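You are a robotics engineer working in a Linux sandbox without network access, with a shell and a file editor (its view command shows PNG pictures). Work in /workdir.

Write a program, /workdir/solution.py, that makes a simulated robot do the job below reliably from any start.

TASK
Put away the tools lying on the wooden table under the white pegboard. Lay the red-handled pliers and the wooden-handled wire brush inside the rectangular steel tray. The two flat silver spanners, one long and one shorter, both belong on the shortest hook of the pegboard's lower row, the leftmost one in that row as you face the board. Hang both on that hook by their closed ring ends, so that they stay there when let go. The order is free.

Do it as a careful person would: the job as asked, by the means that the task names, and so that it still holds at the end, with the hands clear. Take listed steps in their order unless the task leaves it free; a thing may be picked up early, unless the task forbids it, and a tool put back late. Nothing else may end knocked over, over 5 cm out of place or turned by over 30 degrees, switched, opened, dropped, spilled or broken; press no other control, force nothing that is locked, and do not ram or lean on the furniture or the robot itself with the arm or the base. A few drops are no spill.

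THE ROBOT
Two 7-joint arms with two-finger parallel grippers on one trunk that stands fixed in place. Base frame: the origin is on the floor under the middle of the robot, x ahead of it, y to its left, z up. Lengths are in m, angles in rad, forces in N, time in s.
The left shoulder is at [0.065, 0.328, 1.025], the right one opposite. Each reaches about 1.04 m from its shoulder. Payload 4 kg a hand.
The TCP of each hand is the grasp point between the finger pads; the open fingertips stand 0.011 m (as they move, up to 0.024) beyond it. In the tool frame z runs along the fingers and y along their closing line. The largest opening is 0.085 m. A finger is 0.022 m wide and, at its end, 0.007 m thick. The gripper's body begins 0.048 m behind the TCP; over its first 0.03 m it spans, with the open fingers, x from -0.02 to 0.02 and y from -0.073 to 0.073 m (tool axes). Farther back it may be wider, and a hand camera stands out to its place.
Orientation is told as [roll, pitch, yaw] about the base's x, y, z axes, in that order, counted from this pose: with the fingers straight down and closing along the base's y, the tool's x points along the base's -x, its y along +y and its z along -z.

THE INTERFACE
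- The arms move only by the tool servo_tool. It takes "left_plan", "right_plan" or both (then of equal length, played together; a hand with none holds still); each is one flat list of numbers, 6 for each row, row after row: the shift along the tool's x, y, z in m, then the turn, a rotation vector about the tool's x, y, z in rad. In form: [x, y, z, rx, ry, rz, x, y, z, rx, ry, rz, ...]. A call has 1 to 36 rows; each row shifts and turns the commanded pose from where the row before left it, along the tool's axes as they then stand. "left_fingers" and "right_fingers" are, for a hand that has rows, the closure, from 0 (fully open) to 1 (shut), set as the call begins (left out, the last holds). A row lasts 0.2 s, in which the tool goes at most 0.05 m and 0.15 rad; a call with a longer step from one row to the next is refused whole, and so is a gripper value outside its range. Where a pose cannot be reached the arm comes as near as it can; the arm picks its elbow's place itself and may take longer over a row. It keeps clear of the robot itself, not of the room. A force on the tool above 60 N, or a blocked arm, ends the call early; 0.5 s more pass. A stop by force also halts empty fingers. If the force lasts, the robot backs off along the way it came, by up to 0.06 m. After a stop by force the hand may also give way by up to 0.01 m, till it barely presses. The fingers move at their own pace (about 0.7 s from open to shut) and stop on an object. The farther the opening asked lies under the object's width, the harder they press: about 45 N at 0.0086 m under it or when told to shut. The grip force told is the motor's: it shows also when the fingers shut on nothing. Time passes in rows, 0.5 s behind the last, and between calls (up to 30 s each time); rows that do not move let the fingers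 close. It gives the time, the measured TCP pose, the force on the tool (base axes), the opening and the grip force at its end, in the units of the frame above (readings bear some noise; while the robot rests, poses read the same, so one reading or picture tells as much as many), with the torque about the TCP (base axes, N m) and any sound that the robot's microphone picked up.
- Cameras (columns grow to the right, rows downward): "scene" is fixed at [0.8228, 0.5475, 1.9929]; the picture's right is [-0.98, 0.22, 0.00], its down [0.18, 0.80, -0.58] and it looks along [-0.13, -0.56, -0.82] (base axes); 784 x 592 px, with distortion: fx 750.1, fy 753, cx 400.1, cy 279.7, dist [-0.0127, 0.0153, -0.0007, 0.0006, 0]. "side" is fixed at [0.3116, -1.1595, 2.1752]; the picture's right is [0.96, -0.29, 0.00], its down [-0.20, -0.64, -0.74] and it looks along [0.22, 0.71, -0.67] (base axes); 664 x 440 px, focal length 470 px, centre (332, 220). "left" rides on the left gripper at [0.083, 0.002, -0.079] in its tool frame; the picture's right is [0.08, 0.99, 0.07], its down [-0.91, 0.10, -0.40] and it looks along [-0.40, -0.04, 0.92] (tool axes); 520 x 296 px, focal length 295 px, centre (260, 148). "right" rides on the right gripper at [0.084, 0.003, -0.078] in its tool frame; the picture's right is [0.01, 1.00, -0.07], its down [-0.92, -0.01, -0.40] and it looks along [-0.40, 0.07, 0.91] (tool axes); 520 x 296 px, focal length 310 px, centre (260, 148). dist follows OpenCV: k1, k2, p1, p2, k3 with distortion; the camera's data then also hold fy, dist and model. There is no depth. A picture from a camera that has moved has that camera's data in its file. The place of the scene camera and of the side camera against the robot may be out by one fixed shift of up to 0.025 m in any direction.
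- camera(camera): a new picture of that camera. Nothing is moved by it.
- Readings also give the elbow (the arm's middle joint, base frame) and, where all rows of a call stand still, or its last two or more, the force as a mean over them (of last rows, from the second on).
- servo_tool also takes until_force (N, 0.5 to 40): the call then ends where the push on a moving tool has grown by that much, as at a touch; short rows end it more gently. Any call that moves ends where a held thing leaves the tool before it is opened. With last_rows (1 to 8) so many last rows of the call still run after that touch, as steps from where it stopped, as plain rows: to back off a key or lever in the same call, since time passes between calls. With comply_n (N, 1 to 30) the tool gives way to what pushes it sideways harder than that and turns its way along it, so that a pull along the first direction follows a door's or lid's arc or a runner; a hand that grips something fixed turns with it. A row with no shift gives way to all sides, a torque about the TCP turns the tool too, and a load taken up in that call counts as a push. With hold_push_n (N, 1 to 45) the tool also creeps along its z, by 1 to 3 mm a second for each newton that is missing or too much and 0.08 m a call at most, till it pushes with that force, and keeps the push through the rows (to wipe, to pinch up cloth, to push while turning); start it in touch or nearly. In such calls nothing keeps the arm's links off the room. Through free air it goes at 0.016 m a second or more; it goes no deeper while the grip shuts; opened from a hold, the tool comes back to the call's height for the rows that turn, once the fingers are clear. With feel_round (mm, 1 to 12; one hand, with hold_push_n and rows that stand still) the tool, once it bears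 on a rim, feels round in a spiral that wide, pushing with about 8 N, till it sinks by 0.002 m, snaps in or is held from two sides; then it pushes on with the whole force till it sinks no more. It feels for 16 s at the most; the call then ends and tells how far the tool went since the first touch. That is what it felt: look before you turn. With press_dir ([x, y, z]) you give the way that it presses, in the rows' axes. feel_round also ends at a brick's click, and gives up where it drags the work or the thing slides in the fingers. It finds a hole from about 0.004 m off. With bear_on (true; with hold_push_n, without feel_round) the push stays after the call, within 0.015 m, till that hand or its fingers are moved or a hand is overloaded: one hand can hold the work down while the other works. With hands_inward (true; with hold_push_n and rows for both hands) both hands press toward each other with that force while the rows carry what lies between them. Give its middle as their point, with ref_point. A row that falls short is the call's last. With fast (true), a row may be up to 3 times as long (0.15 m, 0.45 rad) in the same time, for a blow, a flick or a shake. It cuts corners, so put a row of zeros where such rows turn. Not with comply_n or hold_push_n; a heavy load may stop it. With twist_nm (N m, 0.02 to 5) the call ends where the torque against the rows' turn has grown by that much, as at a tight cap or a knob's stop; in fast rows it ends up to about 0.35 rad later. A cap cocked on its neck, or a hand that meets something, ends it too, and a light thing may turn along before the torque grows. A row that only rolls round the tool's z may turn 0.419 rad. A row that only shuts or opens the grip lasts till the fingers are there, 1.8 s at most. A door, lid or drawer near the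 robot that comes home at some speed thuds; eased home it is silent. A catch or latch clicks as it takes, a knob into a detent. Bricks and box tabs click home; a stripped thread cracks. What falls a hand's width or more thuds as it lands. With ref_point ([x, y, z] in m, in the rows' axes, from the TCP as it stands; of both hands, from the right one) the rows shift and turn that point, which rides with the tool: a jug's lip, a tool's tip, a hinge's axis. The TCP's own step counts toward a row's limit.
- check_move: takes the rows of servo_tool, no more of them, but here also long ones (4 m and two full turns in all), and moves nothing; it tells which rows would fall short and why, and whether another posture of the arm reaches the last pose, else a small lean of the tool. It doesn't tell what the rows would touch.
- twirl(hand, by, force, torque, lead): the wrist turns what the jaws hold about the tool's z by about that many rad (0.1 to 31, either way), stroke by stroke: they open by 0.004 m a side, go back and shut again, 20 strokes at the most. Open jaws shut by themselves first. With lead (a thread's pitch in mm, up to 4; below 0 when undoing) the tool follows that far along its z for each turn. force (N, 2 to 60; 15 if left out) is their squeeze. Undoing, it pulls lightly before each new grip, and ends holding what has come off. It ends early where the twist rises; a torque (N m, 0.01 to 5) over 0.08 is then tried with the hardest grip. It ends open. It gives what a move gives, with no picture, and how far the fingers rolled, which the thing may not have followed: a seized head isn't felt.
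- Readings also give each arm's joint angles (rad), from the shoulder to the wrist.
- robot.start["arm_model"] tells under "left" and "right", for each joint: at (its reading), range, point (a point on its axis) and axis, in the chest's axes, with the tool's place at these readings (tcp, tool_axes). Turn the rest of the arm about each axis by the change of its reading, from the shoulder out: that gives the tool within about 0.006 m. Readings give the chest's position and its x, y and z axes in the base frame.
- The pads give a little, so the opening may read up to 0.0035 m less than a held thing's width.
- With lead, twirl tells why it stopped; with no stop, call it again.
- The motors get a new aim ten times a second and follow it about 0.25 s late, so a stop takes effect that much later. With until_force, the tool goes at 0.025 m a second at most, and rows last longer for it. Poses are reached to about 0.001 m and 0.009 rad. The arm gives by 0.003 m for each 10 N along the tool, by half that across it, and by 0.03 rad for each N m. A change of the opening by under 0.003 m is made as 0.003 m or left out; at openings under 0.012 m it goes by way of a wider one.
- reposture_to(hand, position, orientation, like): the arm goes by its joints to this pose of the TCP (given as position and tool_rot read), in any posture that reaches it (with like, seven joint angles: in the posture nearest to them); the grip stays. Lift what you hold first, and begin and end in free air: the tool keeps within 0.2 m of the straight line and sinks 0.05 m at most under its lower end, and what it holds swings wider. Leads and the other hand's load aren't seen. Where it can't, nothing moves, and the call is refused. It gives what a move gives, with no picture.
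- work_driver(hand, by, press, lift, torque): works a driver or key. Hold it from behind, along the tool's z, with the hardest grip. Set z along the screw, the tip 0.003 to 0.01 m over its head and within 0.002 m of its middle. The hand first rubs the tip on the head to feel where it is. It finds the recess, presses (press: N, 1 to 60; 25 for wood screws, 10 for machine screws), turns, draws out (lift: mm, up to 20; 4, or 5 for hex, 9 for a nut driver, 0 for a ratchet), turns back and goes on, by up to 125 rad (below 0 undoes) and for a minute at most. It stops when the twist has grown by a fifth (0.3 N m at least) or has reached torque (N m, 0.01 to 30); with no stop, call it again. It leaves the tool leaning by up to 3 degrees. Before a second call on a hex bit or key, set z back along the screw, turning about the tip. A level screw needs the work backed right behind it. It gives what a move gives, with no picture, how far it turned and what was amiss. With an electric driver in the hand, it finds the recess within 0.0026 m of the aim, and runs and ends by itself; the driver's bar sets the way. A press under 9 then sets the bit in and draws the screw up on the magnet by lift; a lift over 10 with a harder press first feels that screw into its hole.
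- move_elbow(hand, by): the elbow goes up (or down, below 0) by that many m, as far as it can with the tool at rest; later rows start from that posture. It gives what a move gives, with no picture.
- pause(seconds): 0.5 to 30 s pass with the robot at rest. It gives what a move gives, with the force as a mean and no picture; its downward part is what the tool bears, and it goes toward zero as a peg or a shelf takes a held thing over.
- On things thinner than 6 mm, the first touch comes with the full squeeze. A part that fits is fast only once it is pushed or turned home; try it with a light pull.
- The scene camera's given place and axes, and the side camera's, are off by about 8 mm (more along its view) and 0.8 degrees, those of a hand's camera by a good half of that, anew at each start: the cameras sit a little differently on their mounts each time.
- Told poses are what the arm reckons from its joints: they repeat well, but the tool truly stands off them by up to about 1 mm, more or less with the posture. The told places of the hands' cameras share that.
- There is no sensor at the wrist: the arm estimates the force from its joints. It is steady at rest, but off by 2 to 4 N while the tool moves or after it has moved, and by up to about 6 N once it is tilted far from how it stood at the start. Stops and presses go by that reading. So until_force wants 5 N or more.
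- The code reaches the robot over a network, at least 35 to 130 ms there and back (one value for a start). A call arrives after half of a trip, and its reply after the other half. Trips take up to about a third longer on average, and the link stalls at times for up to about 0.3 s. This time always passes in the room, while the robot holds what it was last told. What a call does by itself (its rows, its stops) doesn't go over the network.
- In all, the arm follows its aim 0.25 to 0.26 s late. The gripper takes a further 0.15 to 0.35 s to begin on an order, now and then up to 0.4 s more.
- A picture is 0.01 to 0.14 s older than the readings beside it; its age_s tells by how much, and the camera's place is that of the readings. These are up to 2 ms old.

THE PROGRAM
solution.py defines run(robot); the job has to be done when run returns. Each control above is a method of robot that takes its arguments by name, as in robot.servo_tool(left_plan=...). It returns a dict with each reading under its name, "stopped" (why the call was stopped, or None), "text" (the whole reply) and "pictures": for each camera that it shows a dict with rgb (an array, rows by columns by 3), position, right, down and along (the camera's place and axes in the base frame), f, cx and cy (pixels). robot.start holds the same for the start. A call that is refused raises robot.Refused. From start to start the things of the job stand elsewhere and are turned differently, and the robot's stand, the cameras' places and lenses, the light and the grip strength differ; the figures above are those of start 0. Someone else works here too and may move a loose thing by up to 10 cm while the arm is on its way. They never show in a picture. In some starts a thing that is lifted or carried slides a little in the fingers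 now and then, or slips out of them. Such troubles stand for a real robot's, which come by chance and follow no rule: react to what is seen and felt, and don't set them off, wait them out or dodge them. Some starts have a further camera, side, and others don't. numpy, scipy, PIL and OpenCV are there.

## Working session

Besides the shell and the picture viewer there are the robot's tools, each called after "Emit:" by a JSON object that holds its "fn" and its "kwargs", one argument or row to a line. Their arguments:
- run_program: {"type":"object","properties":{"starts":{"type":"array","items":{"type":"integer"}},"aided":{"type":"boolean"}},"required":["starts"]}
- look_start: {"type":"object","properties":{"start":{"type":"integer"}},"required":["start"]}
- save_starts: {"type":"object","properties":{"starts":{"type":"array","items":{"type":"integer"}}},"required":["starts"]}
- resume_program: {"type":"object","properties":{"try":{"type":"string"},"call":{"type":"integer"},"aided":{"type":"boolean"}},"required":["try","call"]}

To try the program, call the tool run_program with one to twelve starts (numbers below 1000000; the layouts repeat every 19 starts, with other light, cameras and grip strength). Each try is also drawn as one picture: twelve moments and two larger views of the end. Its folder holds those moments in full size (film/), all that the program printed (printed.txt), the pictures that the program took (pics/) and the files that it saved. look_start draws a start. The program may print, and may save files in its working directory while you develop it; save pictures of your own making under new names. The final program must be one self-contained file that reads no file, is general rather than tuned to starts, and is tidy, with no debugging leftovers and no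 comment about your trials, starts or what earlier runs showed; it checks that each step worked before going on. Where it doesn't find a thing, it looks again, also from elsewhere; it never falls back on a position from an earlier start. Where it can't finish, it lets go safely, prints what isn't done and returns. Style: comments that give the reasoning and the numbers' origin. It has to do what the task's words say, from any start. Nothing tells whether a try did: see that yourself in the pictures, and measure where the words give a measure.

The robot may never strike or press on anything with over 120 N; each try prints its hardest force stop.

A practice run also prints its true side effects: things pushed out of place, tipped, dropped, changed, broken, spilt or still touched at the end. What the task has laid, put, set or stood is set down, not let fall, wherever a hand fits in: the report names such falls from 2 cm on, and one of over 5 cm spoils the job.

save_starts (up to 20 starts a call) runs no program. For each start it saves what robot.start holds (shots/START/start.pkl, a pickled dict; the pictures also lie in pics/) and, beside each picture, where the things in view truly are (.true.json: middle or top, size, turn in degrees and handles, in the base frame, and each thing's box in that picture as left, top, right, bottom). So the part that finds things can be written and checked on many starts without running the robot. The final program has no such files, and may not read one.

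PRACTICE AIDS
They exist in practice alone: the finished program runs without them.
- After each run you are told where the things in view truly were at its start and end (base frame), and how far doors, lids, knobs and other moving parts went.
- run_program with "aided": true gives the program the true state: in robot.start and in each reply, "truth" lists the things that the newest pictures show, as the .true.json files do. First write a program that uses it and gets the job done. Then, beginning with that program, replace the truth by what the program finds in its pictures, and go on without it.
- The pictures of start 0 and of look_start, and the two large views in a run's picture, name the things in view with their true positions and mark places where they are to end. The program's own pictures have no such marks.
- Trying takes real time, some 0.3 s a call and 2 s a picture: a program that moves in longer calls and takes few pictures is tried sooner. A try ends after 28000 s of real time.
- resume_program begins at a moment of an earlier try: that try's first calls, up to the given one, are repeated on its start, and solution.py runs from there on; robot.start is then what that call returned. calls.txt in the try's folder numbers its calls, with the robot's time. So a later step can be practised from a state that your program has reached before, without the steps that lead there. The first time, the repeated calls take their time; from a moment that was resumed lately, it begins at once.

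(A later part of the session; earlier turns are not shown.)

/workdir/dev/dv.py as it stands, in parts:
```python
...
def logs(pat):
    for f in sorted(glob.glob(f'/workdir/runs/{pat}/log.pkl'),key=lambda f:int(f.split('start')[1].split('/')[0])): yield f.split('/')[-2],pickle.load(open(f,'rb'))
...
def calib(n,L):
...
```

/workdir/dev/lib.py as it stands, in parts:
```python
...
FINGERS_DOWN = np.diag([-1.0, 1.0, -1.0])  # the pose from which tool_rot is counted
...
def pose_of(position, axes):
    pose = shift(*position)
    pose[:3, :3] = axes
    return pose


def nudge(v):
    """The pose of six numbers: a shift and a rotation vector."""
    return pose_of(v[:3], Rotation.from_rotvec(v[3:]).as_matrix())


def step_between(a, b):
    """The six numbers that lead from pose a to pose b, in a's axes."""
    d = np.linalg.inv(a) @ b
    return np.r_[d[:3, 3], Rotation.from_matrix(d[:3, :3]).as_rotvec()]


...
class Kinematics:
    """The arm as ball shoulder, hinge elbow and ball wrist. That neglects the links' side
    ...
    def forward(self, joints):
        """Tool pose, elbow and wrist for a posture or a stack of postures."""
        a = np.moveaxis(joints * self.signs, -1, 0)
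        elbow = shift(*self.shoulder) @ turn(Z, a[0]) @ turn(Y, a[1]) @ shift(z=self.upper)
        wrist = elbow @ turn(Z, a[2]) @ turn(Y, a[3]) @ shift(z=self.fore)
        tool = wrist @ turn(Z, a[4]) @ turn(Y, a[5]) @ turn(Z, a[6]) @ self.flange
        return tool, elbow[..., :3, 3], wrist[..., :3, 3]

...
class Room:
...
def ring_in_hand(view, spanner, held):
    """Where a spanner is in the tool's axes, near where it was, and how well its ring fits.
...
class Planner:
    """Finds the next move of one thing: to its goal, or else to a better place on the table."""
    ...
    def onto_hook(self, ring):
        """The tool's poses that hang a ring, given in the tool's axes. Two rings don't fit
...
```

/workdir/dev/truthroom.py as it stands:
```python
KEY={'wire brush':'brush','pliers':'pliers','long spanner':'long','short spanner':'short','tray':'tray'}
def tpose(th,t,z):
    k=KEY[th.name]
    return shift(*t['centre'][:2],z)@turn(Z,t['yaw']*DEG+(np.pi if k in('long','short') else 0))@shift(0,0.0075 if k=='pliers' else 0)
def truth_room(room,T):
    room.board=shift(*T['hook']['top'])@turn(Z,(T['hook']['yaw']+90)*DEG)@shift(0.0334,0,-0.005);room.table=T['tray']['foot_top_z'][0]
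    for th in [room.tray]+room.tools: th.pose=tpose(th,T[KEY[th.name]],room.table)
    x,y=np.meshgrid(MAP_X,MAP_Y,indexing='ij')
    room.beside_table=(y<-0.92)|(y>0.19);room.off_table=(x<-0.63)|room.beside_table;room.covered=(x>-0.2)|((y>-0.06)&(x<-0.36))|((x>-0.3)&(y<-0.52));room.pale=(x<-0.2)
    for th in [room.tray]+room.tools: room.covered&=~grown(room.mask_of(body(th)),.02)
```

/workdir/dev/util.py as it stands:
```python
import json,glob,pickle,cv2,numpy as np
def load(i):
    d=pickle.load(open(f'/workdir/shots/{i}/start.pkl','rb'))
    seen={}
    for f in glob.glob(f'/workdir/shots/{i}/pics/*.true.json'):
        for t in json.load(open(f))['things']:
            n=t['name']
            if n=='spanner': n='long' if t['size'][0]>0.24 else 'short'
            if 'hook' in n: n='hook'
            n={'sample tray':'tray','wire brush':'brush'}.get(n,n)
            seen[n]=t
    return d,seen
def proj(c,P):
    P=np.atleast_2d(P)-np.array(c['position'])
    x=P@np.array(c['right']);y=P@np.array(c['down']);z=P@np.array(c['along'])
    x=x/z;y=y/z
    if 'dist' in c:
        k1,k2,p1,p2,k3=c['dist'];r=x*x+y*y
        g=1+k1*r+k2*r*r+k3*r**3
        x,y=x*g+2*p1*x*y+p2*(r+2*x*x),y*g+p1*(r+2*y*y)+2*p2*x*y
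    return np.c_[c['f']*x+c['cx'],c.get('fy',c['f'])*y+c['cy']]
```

```bash
cd /workdir/runs/020_start41; awk '$2>322 && $2<420 {printf "%s:%s:%s ", $1,$2,substr($4,1,3)}' calls.txt; ls film; cat > /workdir/solution.py <<'E'
def run(robot):
    s=robot.start;print(s['t'],s['left_joint angles'],s['left_elbow'],s['left_position'],s['right_elbow'],s['text'][:300])
E
```

```text
161:322.6:ser 162:325.1:ser 163:327.3:ser 164:327.6:cam 165:328.9:ser 166:330.5:ser 167:331.6:ser 168:333.1:ser 169:335.5:ser 170:337.8:ser 171:340.1:ser 172:340.3:cam 173:340.4:cam 174:342.0:ser 175:342.3:cam 176:344.7:ser 177:347.1:ser 178:349.3:ser 179:351.3:rep 180:352.3:ser 181:352.6:cam 182:354.1:ser 183:356.2:ser 184:358.7:ser 185:360.9:ser 186:361.2:cam 187:362.6:ser 188:364.1:ser 189:369.2:ser 190:371.0:rep 191:372.6:ser 192:372.9:cam 193:374.6:ser 194:374.9:cam 195:382.9:ser 196:383.2:cam 197:385.3:ser 198:387.5:ser 199:389.5:ser 200:389.8:cam 201:391.4:ser 202:392.7:ser 203:393.6:ser 204:393.9:cam 205:396.4:ser 206:399.8:ser 207:403.3:rep 208:406.4:ser 209:409.7:rep 210:410.0:cam 211:412.4:ser 212:414.6:ser 213:417.0:rep 214:417.9:ser 215:418.2:cam 216:419.7:ser 00_0s.png
01_24s.png
02_56s.png
03_79s.png
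04_101s.png
05_147s.png
06_185s.png
07_265s.png
08_330s.png
09_403s.png
10_515s.png
11_555s.png
```

Emit:
{"fn": "resume_program", "kwargs": {
  "try": "020_start41",
  "call": 189
}}

```text
start 41: the program ran to its end; ended at 369 s after 0 calls; force stops 0; side effects: spanner is still touched; picture: runs/021_start41/film.png
truly, at the start (base frame, m): pliers middle [0.473, 0.026, 0.762], turned -63.0 degrees; sample tray middle [0.68, -0.464, 0.777], turned -119.0 degrees; wire brush middle [0.763, -0.06, 0.775], turned 91.0 degrees; spanner middle [0.602, 0.02, 0.76], turned 94.0 degrees; bottom left pegboard hook top [1.006, 0.306, 1.417], turned -85.0 degrees; spanner middle [0.679, 0.033, 0.759], turned -79.0 degrees; intake form middle [0.563, 0.282, 0.755], its own corners [[0.448, 0.339, 0.755], [0.47, 0.193, 0.755], [0.678, 0.224, 0.755], [0.656, 0.371, 0.755]], 100% lying open
truly, at the end (base frame, m): pliers middle [0.724, -0.444, 0.766], turned -134.0 degrees; sample tray middle [0.68, -0.464, 0.777], turned -119.0 degrees; wire brush middle [0.638, -0.441, 0.779], turned 76.0 degrees; spanner middle [0.75, 0.3, 1.394], turned -175.0 degrees; bottom left pegboard hook top [1.006, 0.306, 1.417], turned -85.0 degrees; spanner middle [0.679, 0.033, 0.759], turned -79.0 degrees; paint brush middle [1.035, 0.13, 1.515], turned -175.0 degrees
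369.2 [-0.169, 0.161, -0.377, 1.515, -1.199, -0.295, 1.257] [0.123, 0.3469, 1.4409] [0.7366, 0.2983, 1.4114] [-0.0691, -0.154, 1.3841] t: 369.2
left_position: [0.7366, 0.2983, 1.4114]
left_tool_rot: [-1.492, 1.559, 1.723]
left_contact_force: [-0.6, 3.8, -4.6]
left_torque: [0.11, -1.08, -0.89]
left_width: 0.0224
left_finger_force: 31.1
left_joint angles: [-0.169, 0.161, -0.377, 1.515, -1.199, -0.295, 1.257]
left_elbow: [0.123, 0.346
```

Emit:
{"fn": "resume_program", "kwargs": {
  "try": "020_start41",
  "call": 192
}}

```text
start 41: the program ran to its end; ended at 373 s after 0 calls; force stops 0; side effects: spanner is still touched; picture: runs/022_start41/film.png
truly, at the start (base frame, m): pliers middle [0.473, 0.026, 0.762], turned -63.0 degrees; sample tray middle [0.68, -0.464, 0.777], turned -119.0 degrees; wire brush middle [0.763, -0.06, 0.775], turned 91.0 degrees; spanner middle [0.602, 0.02, 0.76], turned 94.0 degrees; bottom left pegboard hook top [1.006, 0.306, 1.417], turned -85.0 degrees; spanner middle [0.679, 0.033, 0.759], turned -79.0 degrees; intake form middle [0.563, 0.282, 0.755], its own corners [[0.448, 0.339, 0.755], [0.47, 0.193, 0.755], [0.678, 0.224, 0.755], [0.656, 0.371, 0.755]], 100% lying open
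truly, at the end (base frame, m): pliers middle [0.724, -0.444, 0.766], turned -134.0 degrees; sample tray middle [0.68, -0.464, 0.777], turned -119.0 degrees; wire brush middle [0.638, -0.441, 0.779], turned 76.0 degrees; spanner middle [0.859, 0.307, 1.396], turned -175.0 degrees; bottom left pegboard hook top [1.006, 0.306, 1.417], turned -85.0 degrees; spanner middle [0.679, 0.033, 0.759], turned -79.0 degrees; paint brush middle [1.035, 0.13, 1.515], turned -175.0 degrees
372.9 [0.147, 0.403, 0.086, 1.169, -1.611, -0.14, 1.592] [0.2251, 0.311, 1.412] [0.8466, 0.3059, 1.4111] [-0.0689, -0.154, 1.3838] taken
```

Emit:
{"fn": "resume_program", "kwargs": {
  "try": "020_start41",
  "call": 196
}}

```text
start 41: the program ran to its end; ended at 384 s after 0 calls; force stops 0; side effects: spanner is still touched; picture: runs/023_start41/film.png
truly, at the start (base frame, m): pliers middle [0.473, 0.026, 0.762], turned -63.0 degrees; sample tray middle [0.68, -0.464, 0.777], turned -119.0 degrees; wire brush middle [0.763, -0.06, 0.775], turned 91.0 degrees; spanner middle [0.602, 0.02, 0.76], turned 94.0 degrees; bottom left pegboard hook top [1.006, 0.306, 1.417], turned -85.0 degrees; spanner middle [0.679, 0.033, 0.759], turned -79.0 degrees; intake form middle [0.563, 0.282, 0.755], its own corners [[0.448, 0.339, 0.755], [0.47, 0.193, 0.755], [0.678, 0.224, 0.755], [0.656, 0.371, 0.755]], 100% lying open
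truly, at the end (base frame, m): pliers middle [0.724, -0.444, 0.766], turned -134.0 degrees; sample tray middle [0.68, -0.464, 0.777], turned -119.0 degrees; wire brush middle [0.638, -0.441, 0.779], turned 76.0 degrees; spanner middle [1.008, 0.319, 1.297], turned 166.0 degrees; bottom left pegboard hook top [1.006, 0.306, 1.417], turned -85.0 degrees; spanner middle [0.679, 0.033, 0.759], turned -79.0 degrees; paint brush middle [1.035, 0.13, 1.515], turned -175.0 degrees
384.0 [0.15, 1.742, 2.904, 0.759, -3.081, -0.084, 0.257] [0.4721, 0.285, 0.951] [0.9851, 0.3179, 1.3042] [-0.0689, -0.154, 1.3838] taken
```

Emit:
{"fn": "resume_program", "kwargs": {
  "try": "020_start41",
  "call": 202
}}

```text
start 41: the program ran to its end; ended at 395 s after 0 calls; force stops 0; side effects: none; picture: runs/024_start41/film.png
truly, at the start (base frame, m): pliers middle [0.473, 0.026, 0.762], turned -63.0 degrees; sample tray middle [0.68, -0.464, 0.777], turned -119.0 degrees; wire brush middle [0.763, -0.06, 0.775], turned 91.0 degrees; spanner middle [0.602, 0.02, 0.76], turned 94.0 degrees; bottom left pegboard hook top [1.006, 0.306, 1.417], turned -85.0 degrees; spanner middle [0.679, 0.033, 0.759], turned -79.0 degrees; intake form middle [0.563, 0.282, 0.755], its own corners [[0.448, 0.339, 0.755], [0.47, 0.193, 0.755], [0.678, 0.224, 0.755], [0.656, 0.371, 0.755]], 100% lying open
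truly, at the end (base frame, m): pliers middle [0.724, -0.444, 0.766], turned -134.0 degrees; sample tray middle [0.68, -0.464, 0.777], turned -119.0 degrees; wire brush middle [0.638, -0.441, 0.779], turned 76.0 degrees; spanner middle [1.01, 0.316, 1.291], turned -158.0 degrees; bottom left pegboard hook top [1.006, 0.306, 1.417], turned -85.0 degrees; spanner middle [0.679, 0.033, 0.759], turned -79.0 degrees; paint brush middle [1.035, 0.13, 1.515], turned -175.0 degrees
394.7 [0.154, 2.112, 3.077, 1.571, -2.815, 0.377, -0.115] [0.419, 0.2929, 0.8079] [0.8261, 0.3129, 1.2654] [-0.0691, -0.154, 1.3841] t: 394.7
left_position: [0.8261, 0.3129, 1.2654]
left_tool_rot: [-3.108, 0.915, 0.117]
left_contact_force: [-1.4, 7.7, 0.3]
left_torque: [0.71, -0.85, -1.09]
left_width: 0.0848
left_finger_force: 0.1
left_joint angles: [0.154, 2.112, 3.077, 1.571, -2.815, 0.377, -0.115]
left_elbow: [0.419, 0.2929, 0
```

```bash
cd /workdir/dev; cat > t19.py <<'E'
from dv import *
from util import load
d,_=load(3);kin=Kinematics(d['arm_model']['left'],d['chest position'])
def sim(q,path,W=np.ones(7),damp=1e-4):
    q=np.array(q);a=kin.forward(q)[0]
    for b in path:
        w=step_between(a,b);n=int(max(np.linalg.norm(w[:3])/.005,np.linalg.norm(w[3:])/.02))+1
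        for k in range(1,n+1):
            g=a@nudge(w*k/n)
            for it in range(3):
                F=kin.forward(np.vstack([q,q+1e-5*np.eye(7)]))[0];J=np.array([step_between(F[0],f) for f in F[1:]]).T/1e-5*W
                q=q+W*(J.T@np.linalg.solve(J@J.T+damp*np.eye(6),step_between(F[0],g)))
        a=b
    return q
for n,L in logs('020_*41'):
    o,vs=calib(n,L);room=Room();truth_room(room,L[0]['T']);th=room.spanners[0]
    v=[v for v in vs if v.tag=='long entry'][0];h,_=ring_in_hand(v,th,v.c['held']);W=Planner(room,th).onto_hook(h@th.ring)
    q0=[0.147, 0.403, 0.086, 1.169, -1.611, -0.14, 1.592]
    for damp in(1e-6,1e-4,1e-3,1e-2):
        q=sim(q0,W[1:],damp=damp);print(q)
    print(sim([0.15, 1.742, 2.904, 0.759, -3.081, -0.084, 0.257],[pose_of([0.8261, 0.3129, 1.2654],Rotation.from_euler('xyz',[-3.108, 0.915, 0.117]).as_matrix()@FINGERS_DOWN)]))
E
python t19.py
```

```text
[ 0.33  1.41  1.5   0.7  -4.16  0.66  2.66]
[ 0.33  1.46  1.64  0.7  -4.26  0.61  2.61]
[ 0.33  1.46  1.64  0.7  -4.26  0.6   2.61]
[ 0.34  1.48  1.7   0.72 -4.28  0.59  2.57]
[ 0.2   2.1   2.92  1.57 -3.11  0.36  0.24]
```

```bash
cd /workdir/dev; wc -l parts/*.py; cat parts/00* parts/10_geom.py parts/20_kin.py parts/25_view.py
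```

```text
   89 parts/10_geom.py
   89 parts/20_kin.py
  131 parts/25_view.py
  133 parts/30_arm.py
   81 parts/40_board.py
  118 parts/50_things.py
  123 parts/60_room.py
  144 parts/65_find.py
   83 parts/67_hook.py
  178 parts/70_plan.py
 1169 total
import time
import warnings
from functools import cached_property

import cv2
import numpy as np
from scipy import ndimage
from scipy.optimize import least_squares, minimize
from scipy.spatial import cKDTree
from scipy.spatial.transform import Rotation

# --------------------------------------------------------------------------------------
# Geometry. A pose is a 4 x 4 matrix in the base frame; lengths are in m, angles in rad.
# --------------------------------------------------------------------------------------

X, Y, Z = np.eye(3)
DEG = np.pi / 180
FINGERS_DOWN = np.diag([-1.0, 1.0, -1.0])  # the pose from which tool_rot is counted


def unit(v):
    return v / np.linalg.norm(v, axis=-1, keepdims=True)


def shift(x=0.0, y=0.0, z=0.0):
    """A translation, or a stack of them if given arrays."""
    xyz = np.stack(np.broadcast_arrays(x, y, z), -1)
    pose = np.tile(np.eye(4), xyz.shape[:-1] + (1, 1))
    pose[..., :3, 3] = xyz
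    return pose


def turn(axis, angle):
    """A rotation about X, Y or Z, or a stack of them if given an array of angles."""
    i, j = (np.argmax(axis) + 1) % 3, (np.argmax(axis) + 2) % 3
    pose = np.tile(np.eye(4), np.shape(angle) + (1, 1))
    pose[..., i, i] = pose[..., j, j] = np.cos(angle)
    pose[..., j, i] = np.sin(angle)
    pose[..., i, j] = -np.sin(angle)
    return pose


def pose_of(position, axes):
    pose = shift(*position)
    pose[:3, :3] = axes
    return pose


def nudge(v):
    """The pose of six numbers: a shift and a rotation vector."""
    return pose_of(v[:3], Rotation.from_rotvec(v[3:]).as_matrix())


def step_between(a, b):
    """The six numbers that lead from pose a to pose b, in a's axes."""
    d = np.linalg.inv(a) @ b
    return np.r_[d[:3, 3], Rotation.from_matrix(d[:3, :3]).as_rotvec()]


def place(pose, points):
    """Points (n x 3) given in a pose's axes, or in those of a stack of poses."""
    return np.asarray(points) @ np.swapaxes(pose[..., :3, :3], -1, -2) + pose[..., None, :3, 3]


def within(pose, points):
    """The inverse of place, for one pose and any array of points."""
    return (points - pose[:3, 3]) @ pose[:3, :3]


def apart(a, b):
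    """How far the ends of a thing 20 cm long are apart in two poses."""
    return np.linalg.norm(place(a - b, [0.1 * X, -0.1 * X]), axis=-1).max()


def heading(pose):
    return np.arctan2(pose[1, 0], pose[0, 0])


def lattice(*axes):
    """Every combination of the given values, one to a row."""
    return np.stack(np.meshgrid(*axes, indexing="ij"), -1).reshape(-1, len(axes))


def gaze(target, distance, azimuth, elevation, roll=0.0):
    """The pose of a camera that looks at a point in a given direction, or a stack of them."""
    return (shift(*target) @ turn(Z, azimuth) @ turn(Y, np.pi / 2 - elevation)
            @ turn(Z, roll - np.pi / 2) @ shift(z=-distance))


# --------------------------------------------------------------------------------------
# Kinematics. The hook and the tray lie at the limit of reach, so postures are chosen here
# rather than left to the arm.
# --------------------------------------------------------------------------------------

SWIVELS = np.arange(-80, 81, 20) * DEG  # of the elbow about the shoulder-wrist line; 0 is up


class Kinematics:
    """The arm as ball shoulder, hinge elbow and ball wrist. That neglects the links' side
    offsets of 6 mm, which is good enough to choose postures: the robot solves the exact
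    pose itself."""

    def __init__(self, model, chest):
        # Turn all joints to zero: the arm then stands upright, with axes z y z y z y z.
        points = np.vstack([model["point"], model["tcp"]]) + chest
        axes = np.vstack([model["axis"], model["tool_axes"]])
        for i, angle in enumerate(model["at"]):
            back = Rotation.from_rotvec(-angle * unit(axes[i]))
            points[i:] = points[i] + back.apply(points[i:] - points[i])
            axes[i:] = back.apply(axes[i:])
        self.signs = np.sign([axes[i] @ (Y if i % 2 else Z) for i in range(7)])
        self.shoulder = np.r_[points[0, :2], points[1, 2]]
        self.upper, self.fore, self.hand = np.diff(points[[1, 3, 5, 7], 2])
        self.flange = pose_of([0, 0, self.hand], np.round(axes[7:].T))
        self.low, self.high = np.array(model["range"]).T

    def forward(self, joints):
        """Tool pose, elbow and wrist for a posture or a stack of postures."""
        a = np.moveaxis(joints * self.signs, -1, 0)
        elbow = shift(*self.shoulder) @ turn(Z, a[0]) @ turn(Y, a[1]) @ shift(z=self.upper)
        wrist = elbow @ turn(Z, a[2]) @ turn(Y, a[3]) @ shift(z=self.fore)
        tool = wrist @ turn(Z, a[4]) @ turn(Y, a[5]) @ turn(Z, a[6]) @ self.flange
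        return tool, elbow[..., :3, 3], wrist[..., :3, 3]

    def to_wrist(self, poses):
        return poses[..., :3, 3] - self.hand * poses[..., :3, 2] - self.shoulder

    def spare_reach(self, poses):
        return self.upper + self.fore - np.linalg.norm(self.to_wrist(poses), axis=-1)

    def inverse(self, poses):
        """Postures (... x choices x 7) for each swivel and both bends of the wrist."""
        wrist = self.to_wrist(poses)[..., None, :]
        span = np.linalg.norm(wrist, axis=-1, keepdims=True)
        out = wrist / span
        up = unit(Z - out * out[..., 2:])
        along = np.clip((self.upper**2 - self.fore**2 + span**2) / (2 * span), 0, self.upper)
        aside = np.cos(SWIVELS)[:, None] * up + np.sin(SWIVELS)[:, None] * np.cross(out, up)
        elbow = along * out + np.sqrt(self.upper**2 - along**2) * aside

        def angles(v):
            flat = np.hypot(v[..., 0], v[..., 1])
            return np.arctan2(v[..., 1], v[..., 0]), np.arctan2(flat, v[..., 2])

        a1, a2 = angles(elbow)
        behind = (elbow * wrist)[..., :2].sum(-1) < 0  # lean back rather than turn round
        a1, a2 = a1 + np.pi * behind, np.where(behind, -a2, a2)
        undo = turn(Y, -a2) @ turn(Z, -a1)
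        a3, a4 = angles((undo[..., :3, :3] @ (wrist - elbow)[..., None])[..., 0])
        rest = turn(Y, -a4) @ turn(Z, -a3) @ undo @ poses[..., None, :, :]
        rest = rest @ np.linalg.inv(self.flange)
        a5, a6 = angles(rest[..., :3, 2])
        a7, _ = angles((turn(Y, -a6) @ turn(Z, -a5) @ rest)[..., :3, 0])
        one = np.stack([a1, a2, a3, a4, a5, a6, a7], -1)
        other = np.stack([a1, a2, a3, a4, a5 + np.pi, -a6, a7 + np.pi], -1)
        return (np.concatenate([one, other], -2) * self.signs + np.pi) % (2 * np.pi) - np.pi

    def follow(self, paths):
        """Postures (... x poses x choices x 7) along paths (... x poses x 4 x 4), and how
        awkward each choice is: infinite where it can't follow."""
        joints = self.inverse(paths)
        room = np.minimum(joints - self.low, self.high - joints)
        cost = (np.clip(1 - room / 0.5, 0, None) ** 2).sum(-1) * 3
        # Rolling joints far from zero make for long ways from one posture to the next.
        cost += joints**2 @ [0.1, 0, 0.3, 0, 0.1, 0, 0.03] + 0.5 * np.tile(SWIVELS, 2) ** 2
        cost[(room.min(-1) < 0.1) | (self.spare_reach(paths) < 0.006)[..., None]] = np.inf
        jump = np.abs(np.diff(joints, axis=-3)).max(axis=(-3, -1), initial=0)
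        return joints, np.where(jump < 2.5, cost.max(-2) + 0.5 * jump**2, np.inf)

    def effort(self, paths):
        """The cost of the best choice for each of a stack of paths."""
        effort = np.full(len(paths), np.inf)
        near = np.flatnonzero(self.spare_reach(paths).min(-1) > 0)
        for batch in np.array_split(near, len(near) // 2000 + 1):
            effort[batch] = self.follow(paths[batch])[1].min(-1)
        return effort


# --------------------------------------------------------------------------------------
# Pictures. Only the hand cameras are used: the fixed ones are off by centimetres.
# --------------------------------------------------------------------------------------

STEEL, ORANGE, RED = range(3)  # the layers of View.colours


def blur(image, sigma):
    return cv2.GaussianBlur(np.float32(image), (0, 0), sigma)


def hues(rgb):
    """The logarithms of red / green and green / blue: the same in light and in shade."""
    return -np.diff(np.log(rgb + 4), axis=-1)


def edge_field(rgb):
    """For each pixel the cosine and sine of twice the direction of the edge through it,
    times a strength that is 1 on the crest of any clear edge. Steel looks anything from
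    black to white, so neither the sign nor the size of a step may count; steps in hue count
    more than steps in light."""
    slopes = np.gradient(blur(rgb, 0.6), axis=(0, 1)) / (blur(rgb, 6) + 12)
    greys = slopes.mean(3, keepdims=True)
    down, right = (grey + 3 * blur(slope - grey, 0.8) for slope, grey in zip(slopes, greys))
    crest = cv2.dilate((down**2 + right**2).mean(2), np.ones((5, 5)))
    field = np.dstack([(down**2 - right**2).mean(2), -2 * (down * right).mean(2)])
    return field / (crest[..., None] + 0.04**2)  # grain of wood and picture stay under that


def doubled(directions):
    """The cosine and sine of twice the angle of each 2-D direction."""
    x, y = np.moveaxis(directions, -1, 0)
    return np.stack([x * x - y * y, 2 * x * y], -1) / (x * x + y * y + 1e-18)[..., None]


def told_pose(picture):
    """The camera's pose: x to the picture's right, y down and z along the view."""
    axes = np.column_stack([picture["right"], picture["down"], picture["along"]])
    return pose_of(picture["position"], Rotation.from_matrix(axes).as_matrix())


def meet(eyes, rays, plane):
    """Where rays meet the plane x = 0 of a pose: that point's y and z, and the rays' lengths."""
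    eyes, rays = within(plane, eyes), rays @ plane[:3, :3]
    lengths = -eyes[..., 0] / rays[..., 0]
    return (eyes + rays * lengths[..., None])[..., 1:], lengths


class View:
    def __init__(self, picture, arm):
        self.arm, self.tool, self.opening = arm, arm.pose, arm.read("width")
        self.pose = told_pose(picture) @ arm.mount_error
        self.rgb = np.float32(picture["rgb"])
        self.focal, self.centre = picture["f"], np.array([picture["cx"], picture["cy"]])
        self.edges = {}

    def project(self, points):
        local = within(self.pose, points)
        return self.focal * local[..., :2] / np.maximum(local[..., 2:], 0.005) + self.centre

    def sample(self, image, points):
        """The image's values where points (n x 3 or m x n x 3) are seen; zero outside it."""
        where = np.float32(self.project(points).clip(-9, 9999)).reshape(-1, points.shape[-2], 2)
        values = cv2.remap(np.float32(image), where, None, cv2.INTER_LINEAR)
        return values.reshape(points.shape[:-1] + image.shape[2:])

    def on_edges(self, points, directions, softness):
        """How well lines lie on the picture's edges, when these are spread by so many pixels."""
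        if softness not in self.edges:
            # Spreading lowers a crest (itself about 1 px wide); the factor makes up for that.
            field = blur(edge_field(self.rgb) * self.clear[..., None], softness)
            self.edges[softness] = field * np.hypot(1, softness) ** 0.75
        expected = doubled(self.project(points + 0.001 * directions) - self.project(points))
        return (self.sample(self.edges[softness], points) * expected).sum(-1)

    @cached_property
    def hue(self):
        return hues(blur(self.rgb, 1)) - self.arm.white

    @cached_property
    def colours(self):
        """How well each pixel fits each material. Against the white board the hues measure:
        steel (0, 0), table about (0.2, 0.2), red (0.8, 0.05). The brush has nearly the
        table's hue, but half as much again of it."""
        steel = np.exp(-(self.hue**2).sum(2) / 0.14**2)
        red = np.clip((self.hue[..., 0] - self.hue[..., 1] - 0.2) / 0.2, 0, 1)
        warm = blur(self.rgb[..., 0], 1) * (1 - np.exp(-self.hue.sum(2))).clip(0)
        table = np.maximum(cv2.medianBlur(np.uint8(warm), 151), np.median(np.r_[1, warm[steel < 0.3]]))
        orange = np.clip((warm / table - 1.05) / 0.25, 0, 1) * (1 - red)
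        return np.dstack([steel, orange, red])

    @cached_property
    def clear(self):
        """1 where the gripper does not hide the scene."""
        mask = np.ones(self.rgb.shape[:2], np.float32)
        inner = self.opening / 2 - 0.002
        finger = np.vstack([lattice([-0.013, 0.013], [inner, inner + 0.014], [FINGERTIP]),
                            lattice([-0.016, 0.016], [inner, inner + 0.034], [-0.03])])
        link = np.vstack([finger[4:], lattice([-0.022, 0.022], [0, 0.078], [-0.06])])
        for part in (finger, link, finger * [1, -1, 1], link * [1, -1, 1]):
            corners = np.int32(self.project(place(self.tool, part)))
            cv2.fillConvexPoly(mask, cv2.convexHull(corners), 0)
        return mask

    @cached_property
    def holes(self):
        """Rays, in the camera's axes, to small dark spots on an even, light ground."""
        grey = blur(self.rgb.mean(2), 0.8) + 1
        disc = cv2.getStructuringElement(cv2.MORPH_ELLIPSE, (25, 25))
        dark = 1 - grey / cv2.morphologyEx(grey, cv2.MORPH_CLOSE, disc)
        labels, _ = ndimage.label(dark > 0.15)
        spots = []
        for label, (rows, columns) in enumerate(ndimage.find_objects(labels), 1):
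            top, left = rows.start - 2, columns.start - 2
            box = np.s_[top:rows.stop + 2, left:columns.stop + 2]
            tall, wide = rows.stop - rows.start, columns.stop - columns.start
            spot, patch = labels[box] == label, grey[box]
            if spot.shape != (tall + 4, wide + 4) or max(tall, wide) > 2.5 * min(tall, wide):
                continue
            rim = np.r_[patch[0], patch[-1], patch[:, 0], patch[:, -1]]
            if (max(4, 0.55 * tall * wide) <= spot.sum() < 500 and dark[box][spot].max() > 0.22
                    and rim.min() > 0.75 * rim.max() and rim.mean() > 0.5 * np.percentile(grey[::8, ::8], 90)):
                row, column = ndimage.center_of_mass((dark[box] - 0.15) * spot)
                spots.append([left + column, top + row])
        flat = (np.reshape(spots, (-1, 2)) - self.centre) / self.focal
        return np.column_stack([flat, np.ones(len(flat))])

    def holes_on(self, plane):
        return meet(self.pose[:3, 3], self.holes @ self.pose[:3, :3].T, plane)[0]

cat: 'parts/00*': No such file or directory
```

```bash
cd /workdir/dev; cat parts/30_arm.py parts/40_board.py
```

```text
# --------------------------------------------------------------------------------------
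# Moving an arm.
# --------------------------------------------------------------------------------------

WIDEST = 0.085  # the gripper's largest opening
FINGERTIP = 0.024  # how far the nearly shut fingers stand beyond the TCP
PAD = 0.011  # half a finger's width
# The outermost points of fingers, camera and wrist, in the tool's axes.
HAND = np.array([[0, 0.05, FINGERTIP], [0, -0.05, FINGERTIP], [0.11, 0.045, -0.075],
                 [0.11, -0.045, -0.075], [-0.065, 0, -0.075], [0, 0, -0.35]])
# The start pose of the tool, but with the elbow on top, from where all postures are near.
UNFOLDED = np.array([0, -0.1, 0, 1.5, 0, 1.6, 1.57])
PARKED = np.array([-1, -0.55, 0, 1, 0, 1.65, 0])  # folded up and turned from the other arm
ABOVE_CLUTTER = 0.15  # the tallest things on the table stand 0.12 high
OFF_BOARD = 0.19  # the longest hooks stand out by 0.15


class Trouble(Exception):
    """A step did not work; the text says which."""


class Arm:
    def __init__(self, robot, side, room):
        self.robot, self.side, self.room = robot, side, room
        self.reply = robot.start
        self.kin = Kinematics(robot.start["arm_model"][side], robot.start["chest position"])
        self.aim = self.pose  # rows count from the commanded pose, not from the measured one
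        picture = robot.start["pictures"][side]
        self.mount = np.linalg.inv(self.pose) @ told_pose(picture)
        self.half_view = picture["cy"] / picture["f"]
        self.mount_error = np.eye(4)  # from the told camera to the true one, once calibrated
        self.load = np.empty((0, 3))  # the outermost points of what it holds

    def read(self, name):
        return np.array(self.reply[f"{self.side}_{name}"])

    @property
    def pose(self):
        axes = Rotation.from_euler("xyz", self.read("tool_rot")).as_matrix() @ FINGERS_DOWN
        return pose_of(self.read("position"), axes)

    def is_at(self, pose):
        off = step_between(pose, self.pose)
        return np.linalg.norm(off[:3]) < 0.006 and np.linalg.norm(off[3:]) < 0.04

    def move(self, *poses, speed=0.15, opening=None, rest=0, **options):
        """Go straight from pose to pose and tell whether the last one was reached."""
        stride = np.array([0.2 * speed, min(0.14, 0.02 + 0.7 * speed)])  # a row lasts 0.2 s
        rows = []
        for pose in poses:
            way = step_between(self.aim, pose)
            count = int(np.ceil((np.linalg.norm(way.reshape(2, 3), axis=1) / stride).max() - 1e-4))
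            rows += [step_between(nudge(way * k / count), nudge(way * (k + 1) / count))
                     for k in range(count)]
            self.aim = pose
        rows += [np.zeros(6)] * rest
        if opening is not None:
            options[f"{self.side}_fingers"] = float(1 - opening / WIDEST)
        for first in range(0, len(rows), 36):
            options[f"{self.side}_plan"] = np.ravel(rows[first:first + 36]).tolist()
            self.reply = self.robot.servo_tool(**options)
            if self.reply["stopped"]:
                self.aim = self.pose
                return False
        if not self.is_at(self.aim):
            self.aim = self.pose
            return False
        return True

    def reposture(self, pose, joints):
        with warnings.catch_warnings():  # at gimbal lock any of the equal answers will do
            warnings.simplefilter("ignore")
            angles = Rotation.from_matrix(pose[:3, :3] @ FINGERS_DOWN).as_euler("xyz")
        try:
            self.reply = self.robot.reposture_to(hand=self.side, position=pose[:3, 3].tolist(),
                                                 orientation=angles.tolist(), like=joints.tolist())
        except self.robot.Refused:
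            return False
        self.aim = pose if self.is_at(pose) else self.pose
        return self.is_at(pose)

    def in_free_air(self, poses, load=None):
        """The poses, raised over the things on the table and drawn back from the board."""
        if self.room.board is None:
            return poses
        points = place(poses, np.vstack([HAND, self.load if load is None else load]))
        up = np.clip(self.room.table + ABOVE_CLUTTER - points[..., 2].min(-1), 0, None)
        back = np.clip(within(self.room.board, points)[..., 0].max(-1) + OFF_BOARD, 0, None)
        return shift(*np.multiply.outer(self.room.board[:2, 0], -back), up) @ poses

    def swing(self, joints, goal=None):
        """Go to a posture along the way that evenly turning joints would take. The elbow
        drifts while rows run, so it is put back between the legs of the way."""
        start = self.read("joint angles")
        count = int(np.abs(joints - start).max() / 0.1) + 1
        postures = np.linspace(start, joints, count + 1)[1:]
        way = self.in_free_air(self.kin.forward(postures)[0])
        if goal is not None:
            way[-1] = goal
        for leg in np.array_split(np.arange(count), count // 12 + 1):
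            self.move(*way[leg], speed=0.24)
            if self.reply["stopped"]:
                return False
            if np.abs(self.read("joint angles") - postures[leg[-1]]).max() > 0.35:
                self.reposture(way[leg[-1]], postures[leg[-1]])
        return self.is_at(way[-1])

    def travel(self, *path):
        """Go through free air to the start of a path, in a posture that can follow it."""
        self.move(self.in_free_air(self.aim))
        entry = self.in_free_air(path[0])
        joints, cost = self.kin.follow(np.array([entry, *path]))
        cost = cost + 0.03 * ((joints[0] - self.read("joint angles")) ** 2).sum(-1)
        if not np.isfinite(cost.min()):
            return False
        self.want = joints[0, cost.argmin()]
        return self.swing(self.want, entry) and self.move(path[0])

    def look(self):
        time.sleep(0.2)  # a picture is up to 0.14 s old, and must be of the arm at rest
        picture = self.robot.camera(camera=self.side)["pictures"][self.side]
        return View(picture, self.mount_error, self.pose, self.read("width"))

    def look_from(self, cameras, costs):
        """A picture from the best of these camera poses that is in reach, or None."""
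        poses = cameras @ np.linalg.inv(self.mount @ self.mount_error)
        costs = costs + self.kin.effort(np.stack([self.in_free_air(poses), poses], 1))
        for choice in np.argsort(costs)[:2]:
            if np.isfinite(costs[choice]) and self.travel(poses[choice]):
                return self.look()
        return None


# --------------------------------------------------------------------------------------
# The pegboard. Its holes give its plane, and serve to calibrate the hand cameras.
# --------------------------------------------------------------------------------------

HOLE_PITCH = 0.024  # it only gives the first guess of the distance


def regular(spots, pitch=None):
    """How well each spot has three neighbours at one common distance, and that distance."""
    if len(spots) < 12:
        return np.zeros(len(spots)), 1.0
    gaps = cKDTree(spots).query(spots, 4)[0][:, 1:]
    pitch = pitch or np.median(gaps)
    return np.exp(-((gaps / pitch - 1) / 0.04) ** 2).mean(1), pitch


def guess_board(view):
    """The upright plane on which a view's spots form a square grid, and how many do.
    The pose's x points into the board, from the middle of the holes seen."""
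    eye, ahead = view.pose[:3, 3], np.arctan2(view.pose[1, 2], view.pose[0, 2])
    planes = shift(*eye) @ turn(Z, ahead + np.arange(-60, 60, 0.5) * DEG) @ shift(1.0)
    plane = max(planes, key=lambda plane: regular(view.holes_on(plane))[0].sum())
    weights, pitch = regular(view.holes_on(plane))
    plane = plane @ shift(HOLE_PITCH / pitch - 1)
    return weights.sum(), plane @ shift(0, *weights @ view.holes_on(plane) / (weights.sum() + 1e-9))


def pair_holes(ours, theirs, leeway):
    """Pairs of indices of the same holes in two views, by a vote for the views' offset.
    The holes come in patches, so an offset by a whole pitch gets fewer votes."""
    offsets = ours[:, None] - theirs
    pairs = np.argwhere(np.abs(offsets).max(-1) < leeway)
    if len(pairs) < 15:
        return pairs[:0]
    offsets = offsets[pairs[:, 0], pairs[:, 1]]
    votes = cKDTree(offsets).query_ball_point(offsets, 0.006, return_length=True)
    return pairs[np.linalg.norm(offsets - offsets[votes.argmax()], axis=1) < 0.006]


def adjust(views, board):
    """Bundle adjustment: the error of the camera's mount and the board's plane with which
    all views agree on the holes. The views' poses are corrected in place."""
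    told = np.array([view.pose for view in views])
    rays = np.vstack([view.holes for view in views])
    owner = np.repeat(np.arange(len(views)), [len(view.holes) for view in views])
    # Expected errors: of the mount, of the guessed plane, and of the arm in each posture.
    spread = np.r_[[0.004] * 3, [0.01] * 3, 0.05, 0.05, ([0.0004] * 3 + [0.001] * 3) * len(views)]

    def unfold(x):
        x = x * spread
        poses = told @ nudge(x[:6]) @ [nudge(error) for error in x[8:].reshape(-1, 6)]
        plane = board @ shift(x[6]) @ turn(Z, x[7])
        turned = np.einsum("kij,kj->ki", poses[owner, :3, :3], rays)
        return poses, plane, *meet(poses[owner, :3, 3], turned, plane)

    def pairs_at(x, leeway):
        spots = unfold(x)[2]
        index = [np.flatnonzero(owner == k) for k in range(len(views))]
        return np.vstack([np.column_stack([a[pairs[:, 0]], b[pairs[:, 1]]])
                          for k, a in enumerate(index) for b in index[:k]
                          for pairs in [pair_holes(spots[a], spots[b], leeway)]]).T

    def misfit(x, a, b):
        _, _, spots, depths = unfold(x)
        pixels = (spots[a] - spots[b]) * views[0].focal / np.hypot(depths[a], depths[b])[:, None]
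        return np.r_[np.arctan(pixels.ravel() / 1.5) * 3, x]  # false pairs count only so much

    x = np.zeros(len(spread))
    for leeway in (0.035, 0.012, 0.003):
        a, b = pairs_at(x, leeway)
        fit = least_squares(misfit, x, args=(a, b), max_nfev=12)
        x = fit.x
    if len(a) < 80 or np.median(np.abs(fit.fun[:2 * len(a)])) > 0.6:  # that is 0.3 px
        raise Trouble("the views of the pegboard don't agree")
    poses, plane, spots, _ = unfold(x)
    for view, pose in zip(views, poses):
        view.pose = pose
    adjust.info = (len(a), np.median(np.abs(fit.fun[:2 * len(a)])) / 2, (x * spread)[:8] * 1e3, np.sqrt(np.diag(np.linalg.inv(fit.jac.T @ fit.jac)))[:8] * spread[:8] * 1e3)  # DEV
    return nudge(x[:6] * spread[:6]), plane, spots[np.unique(a)]
```

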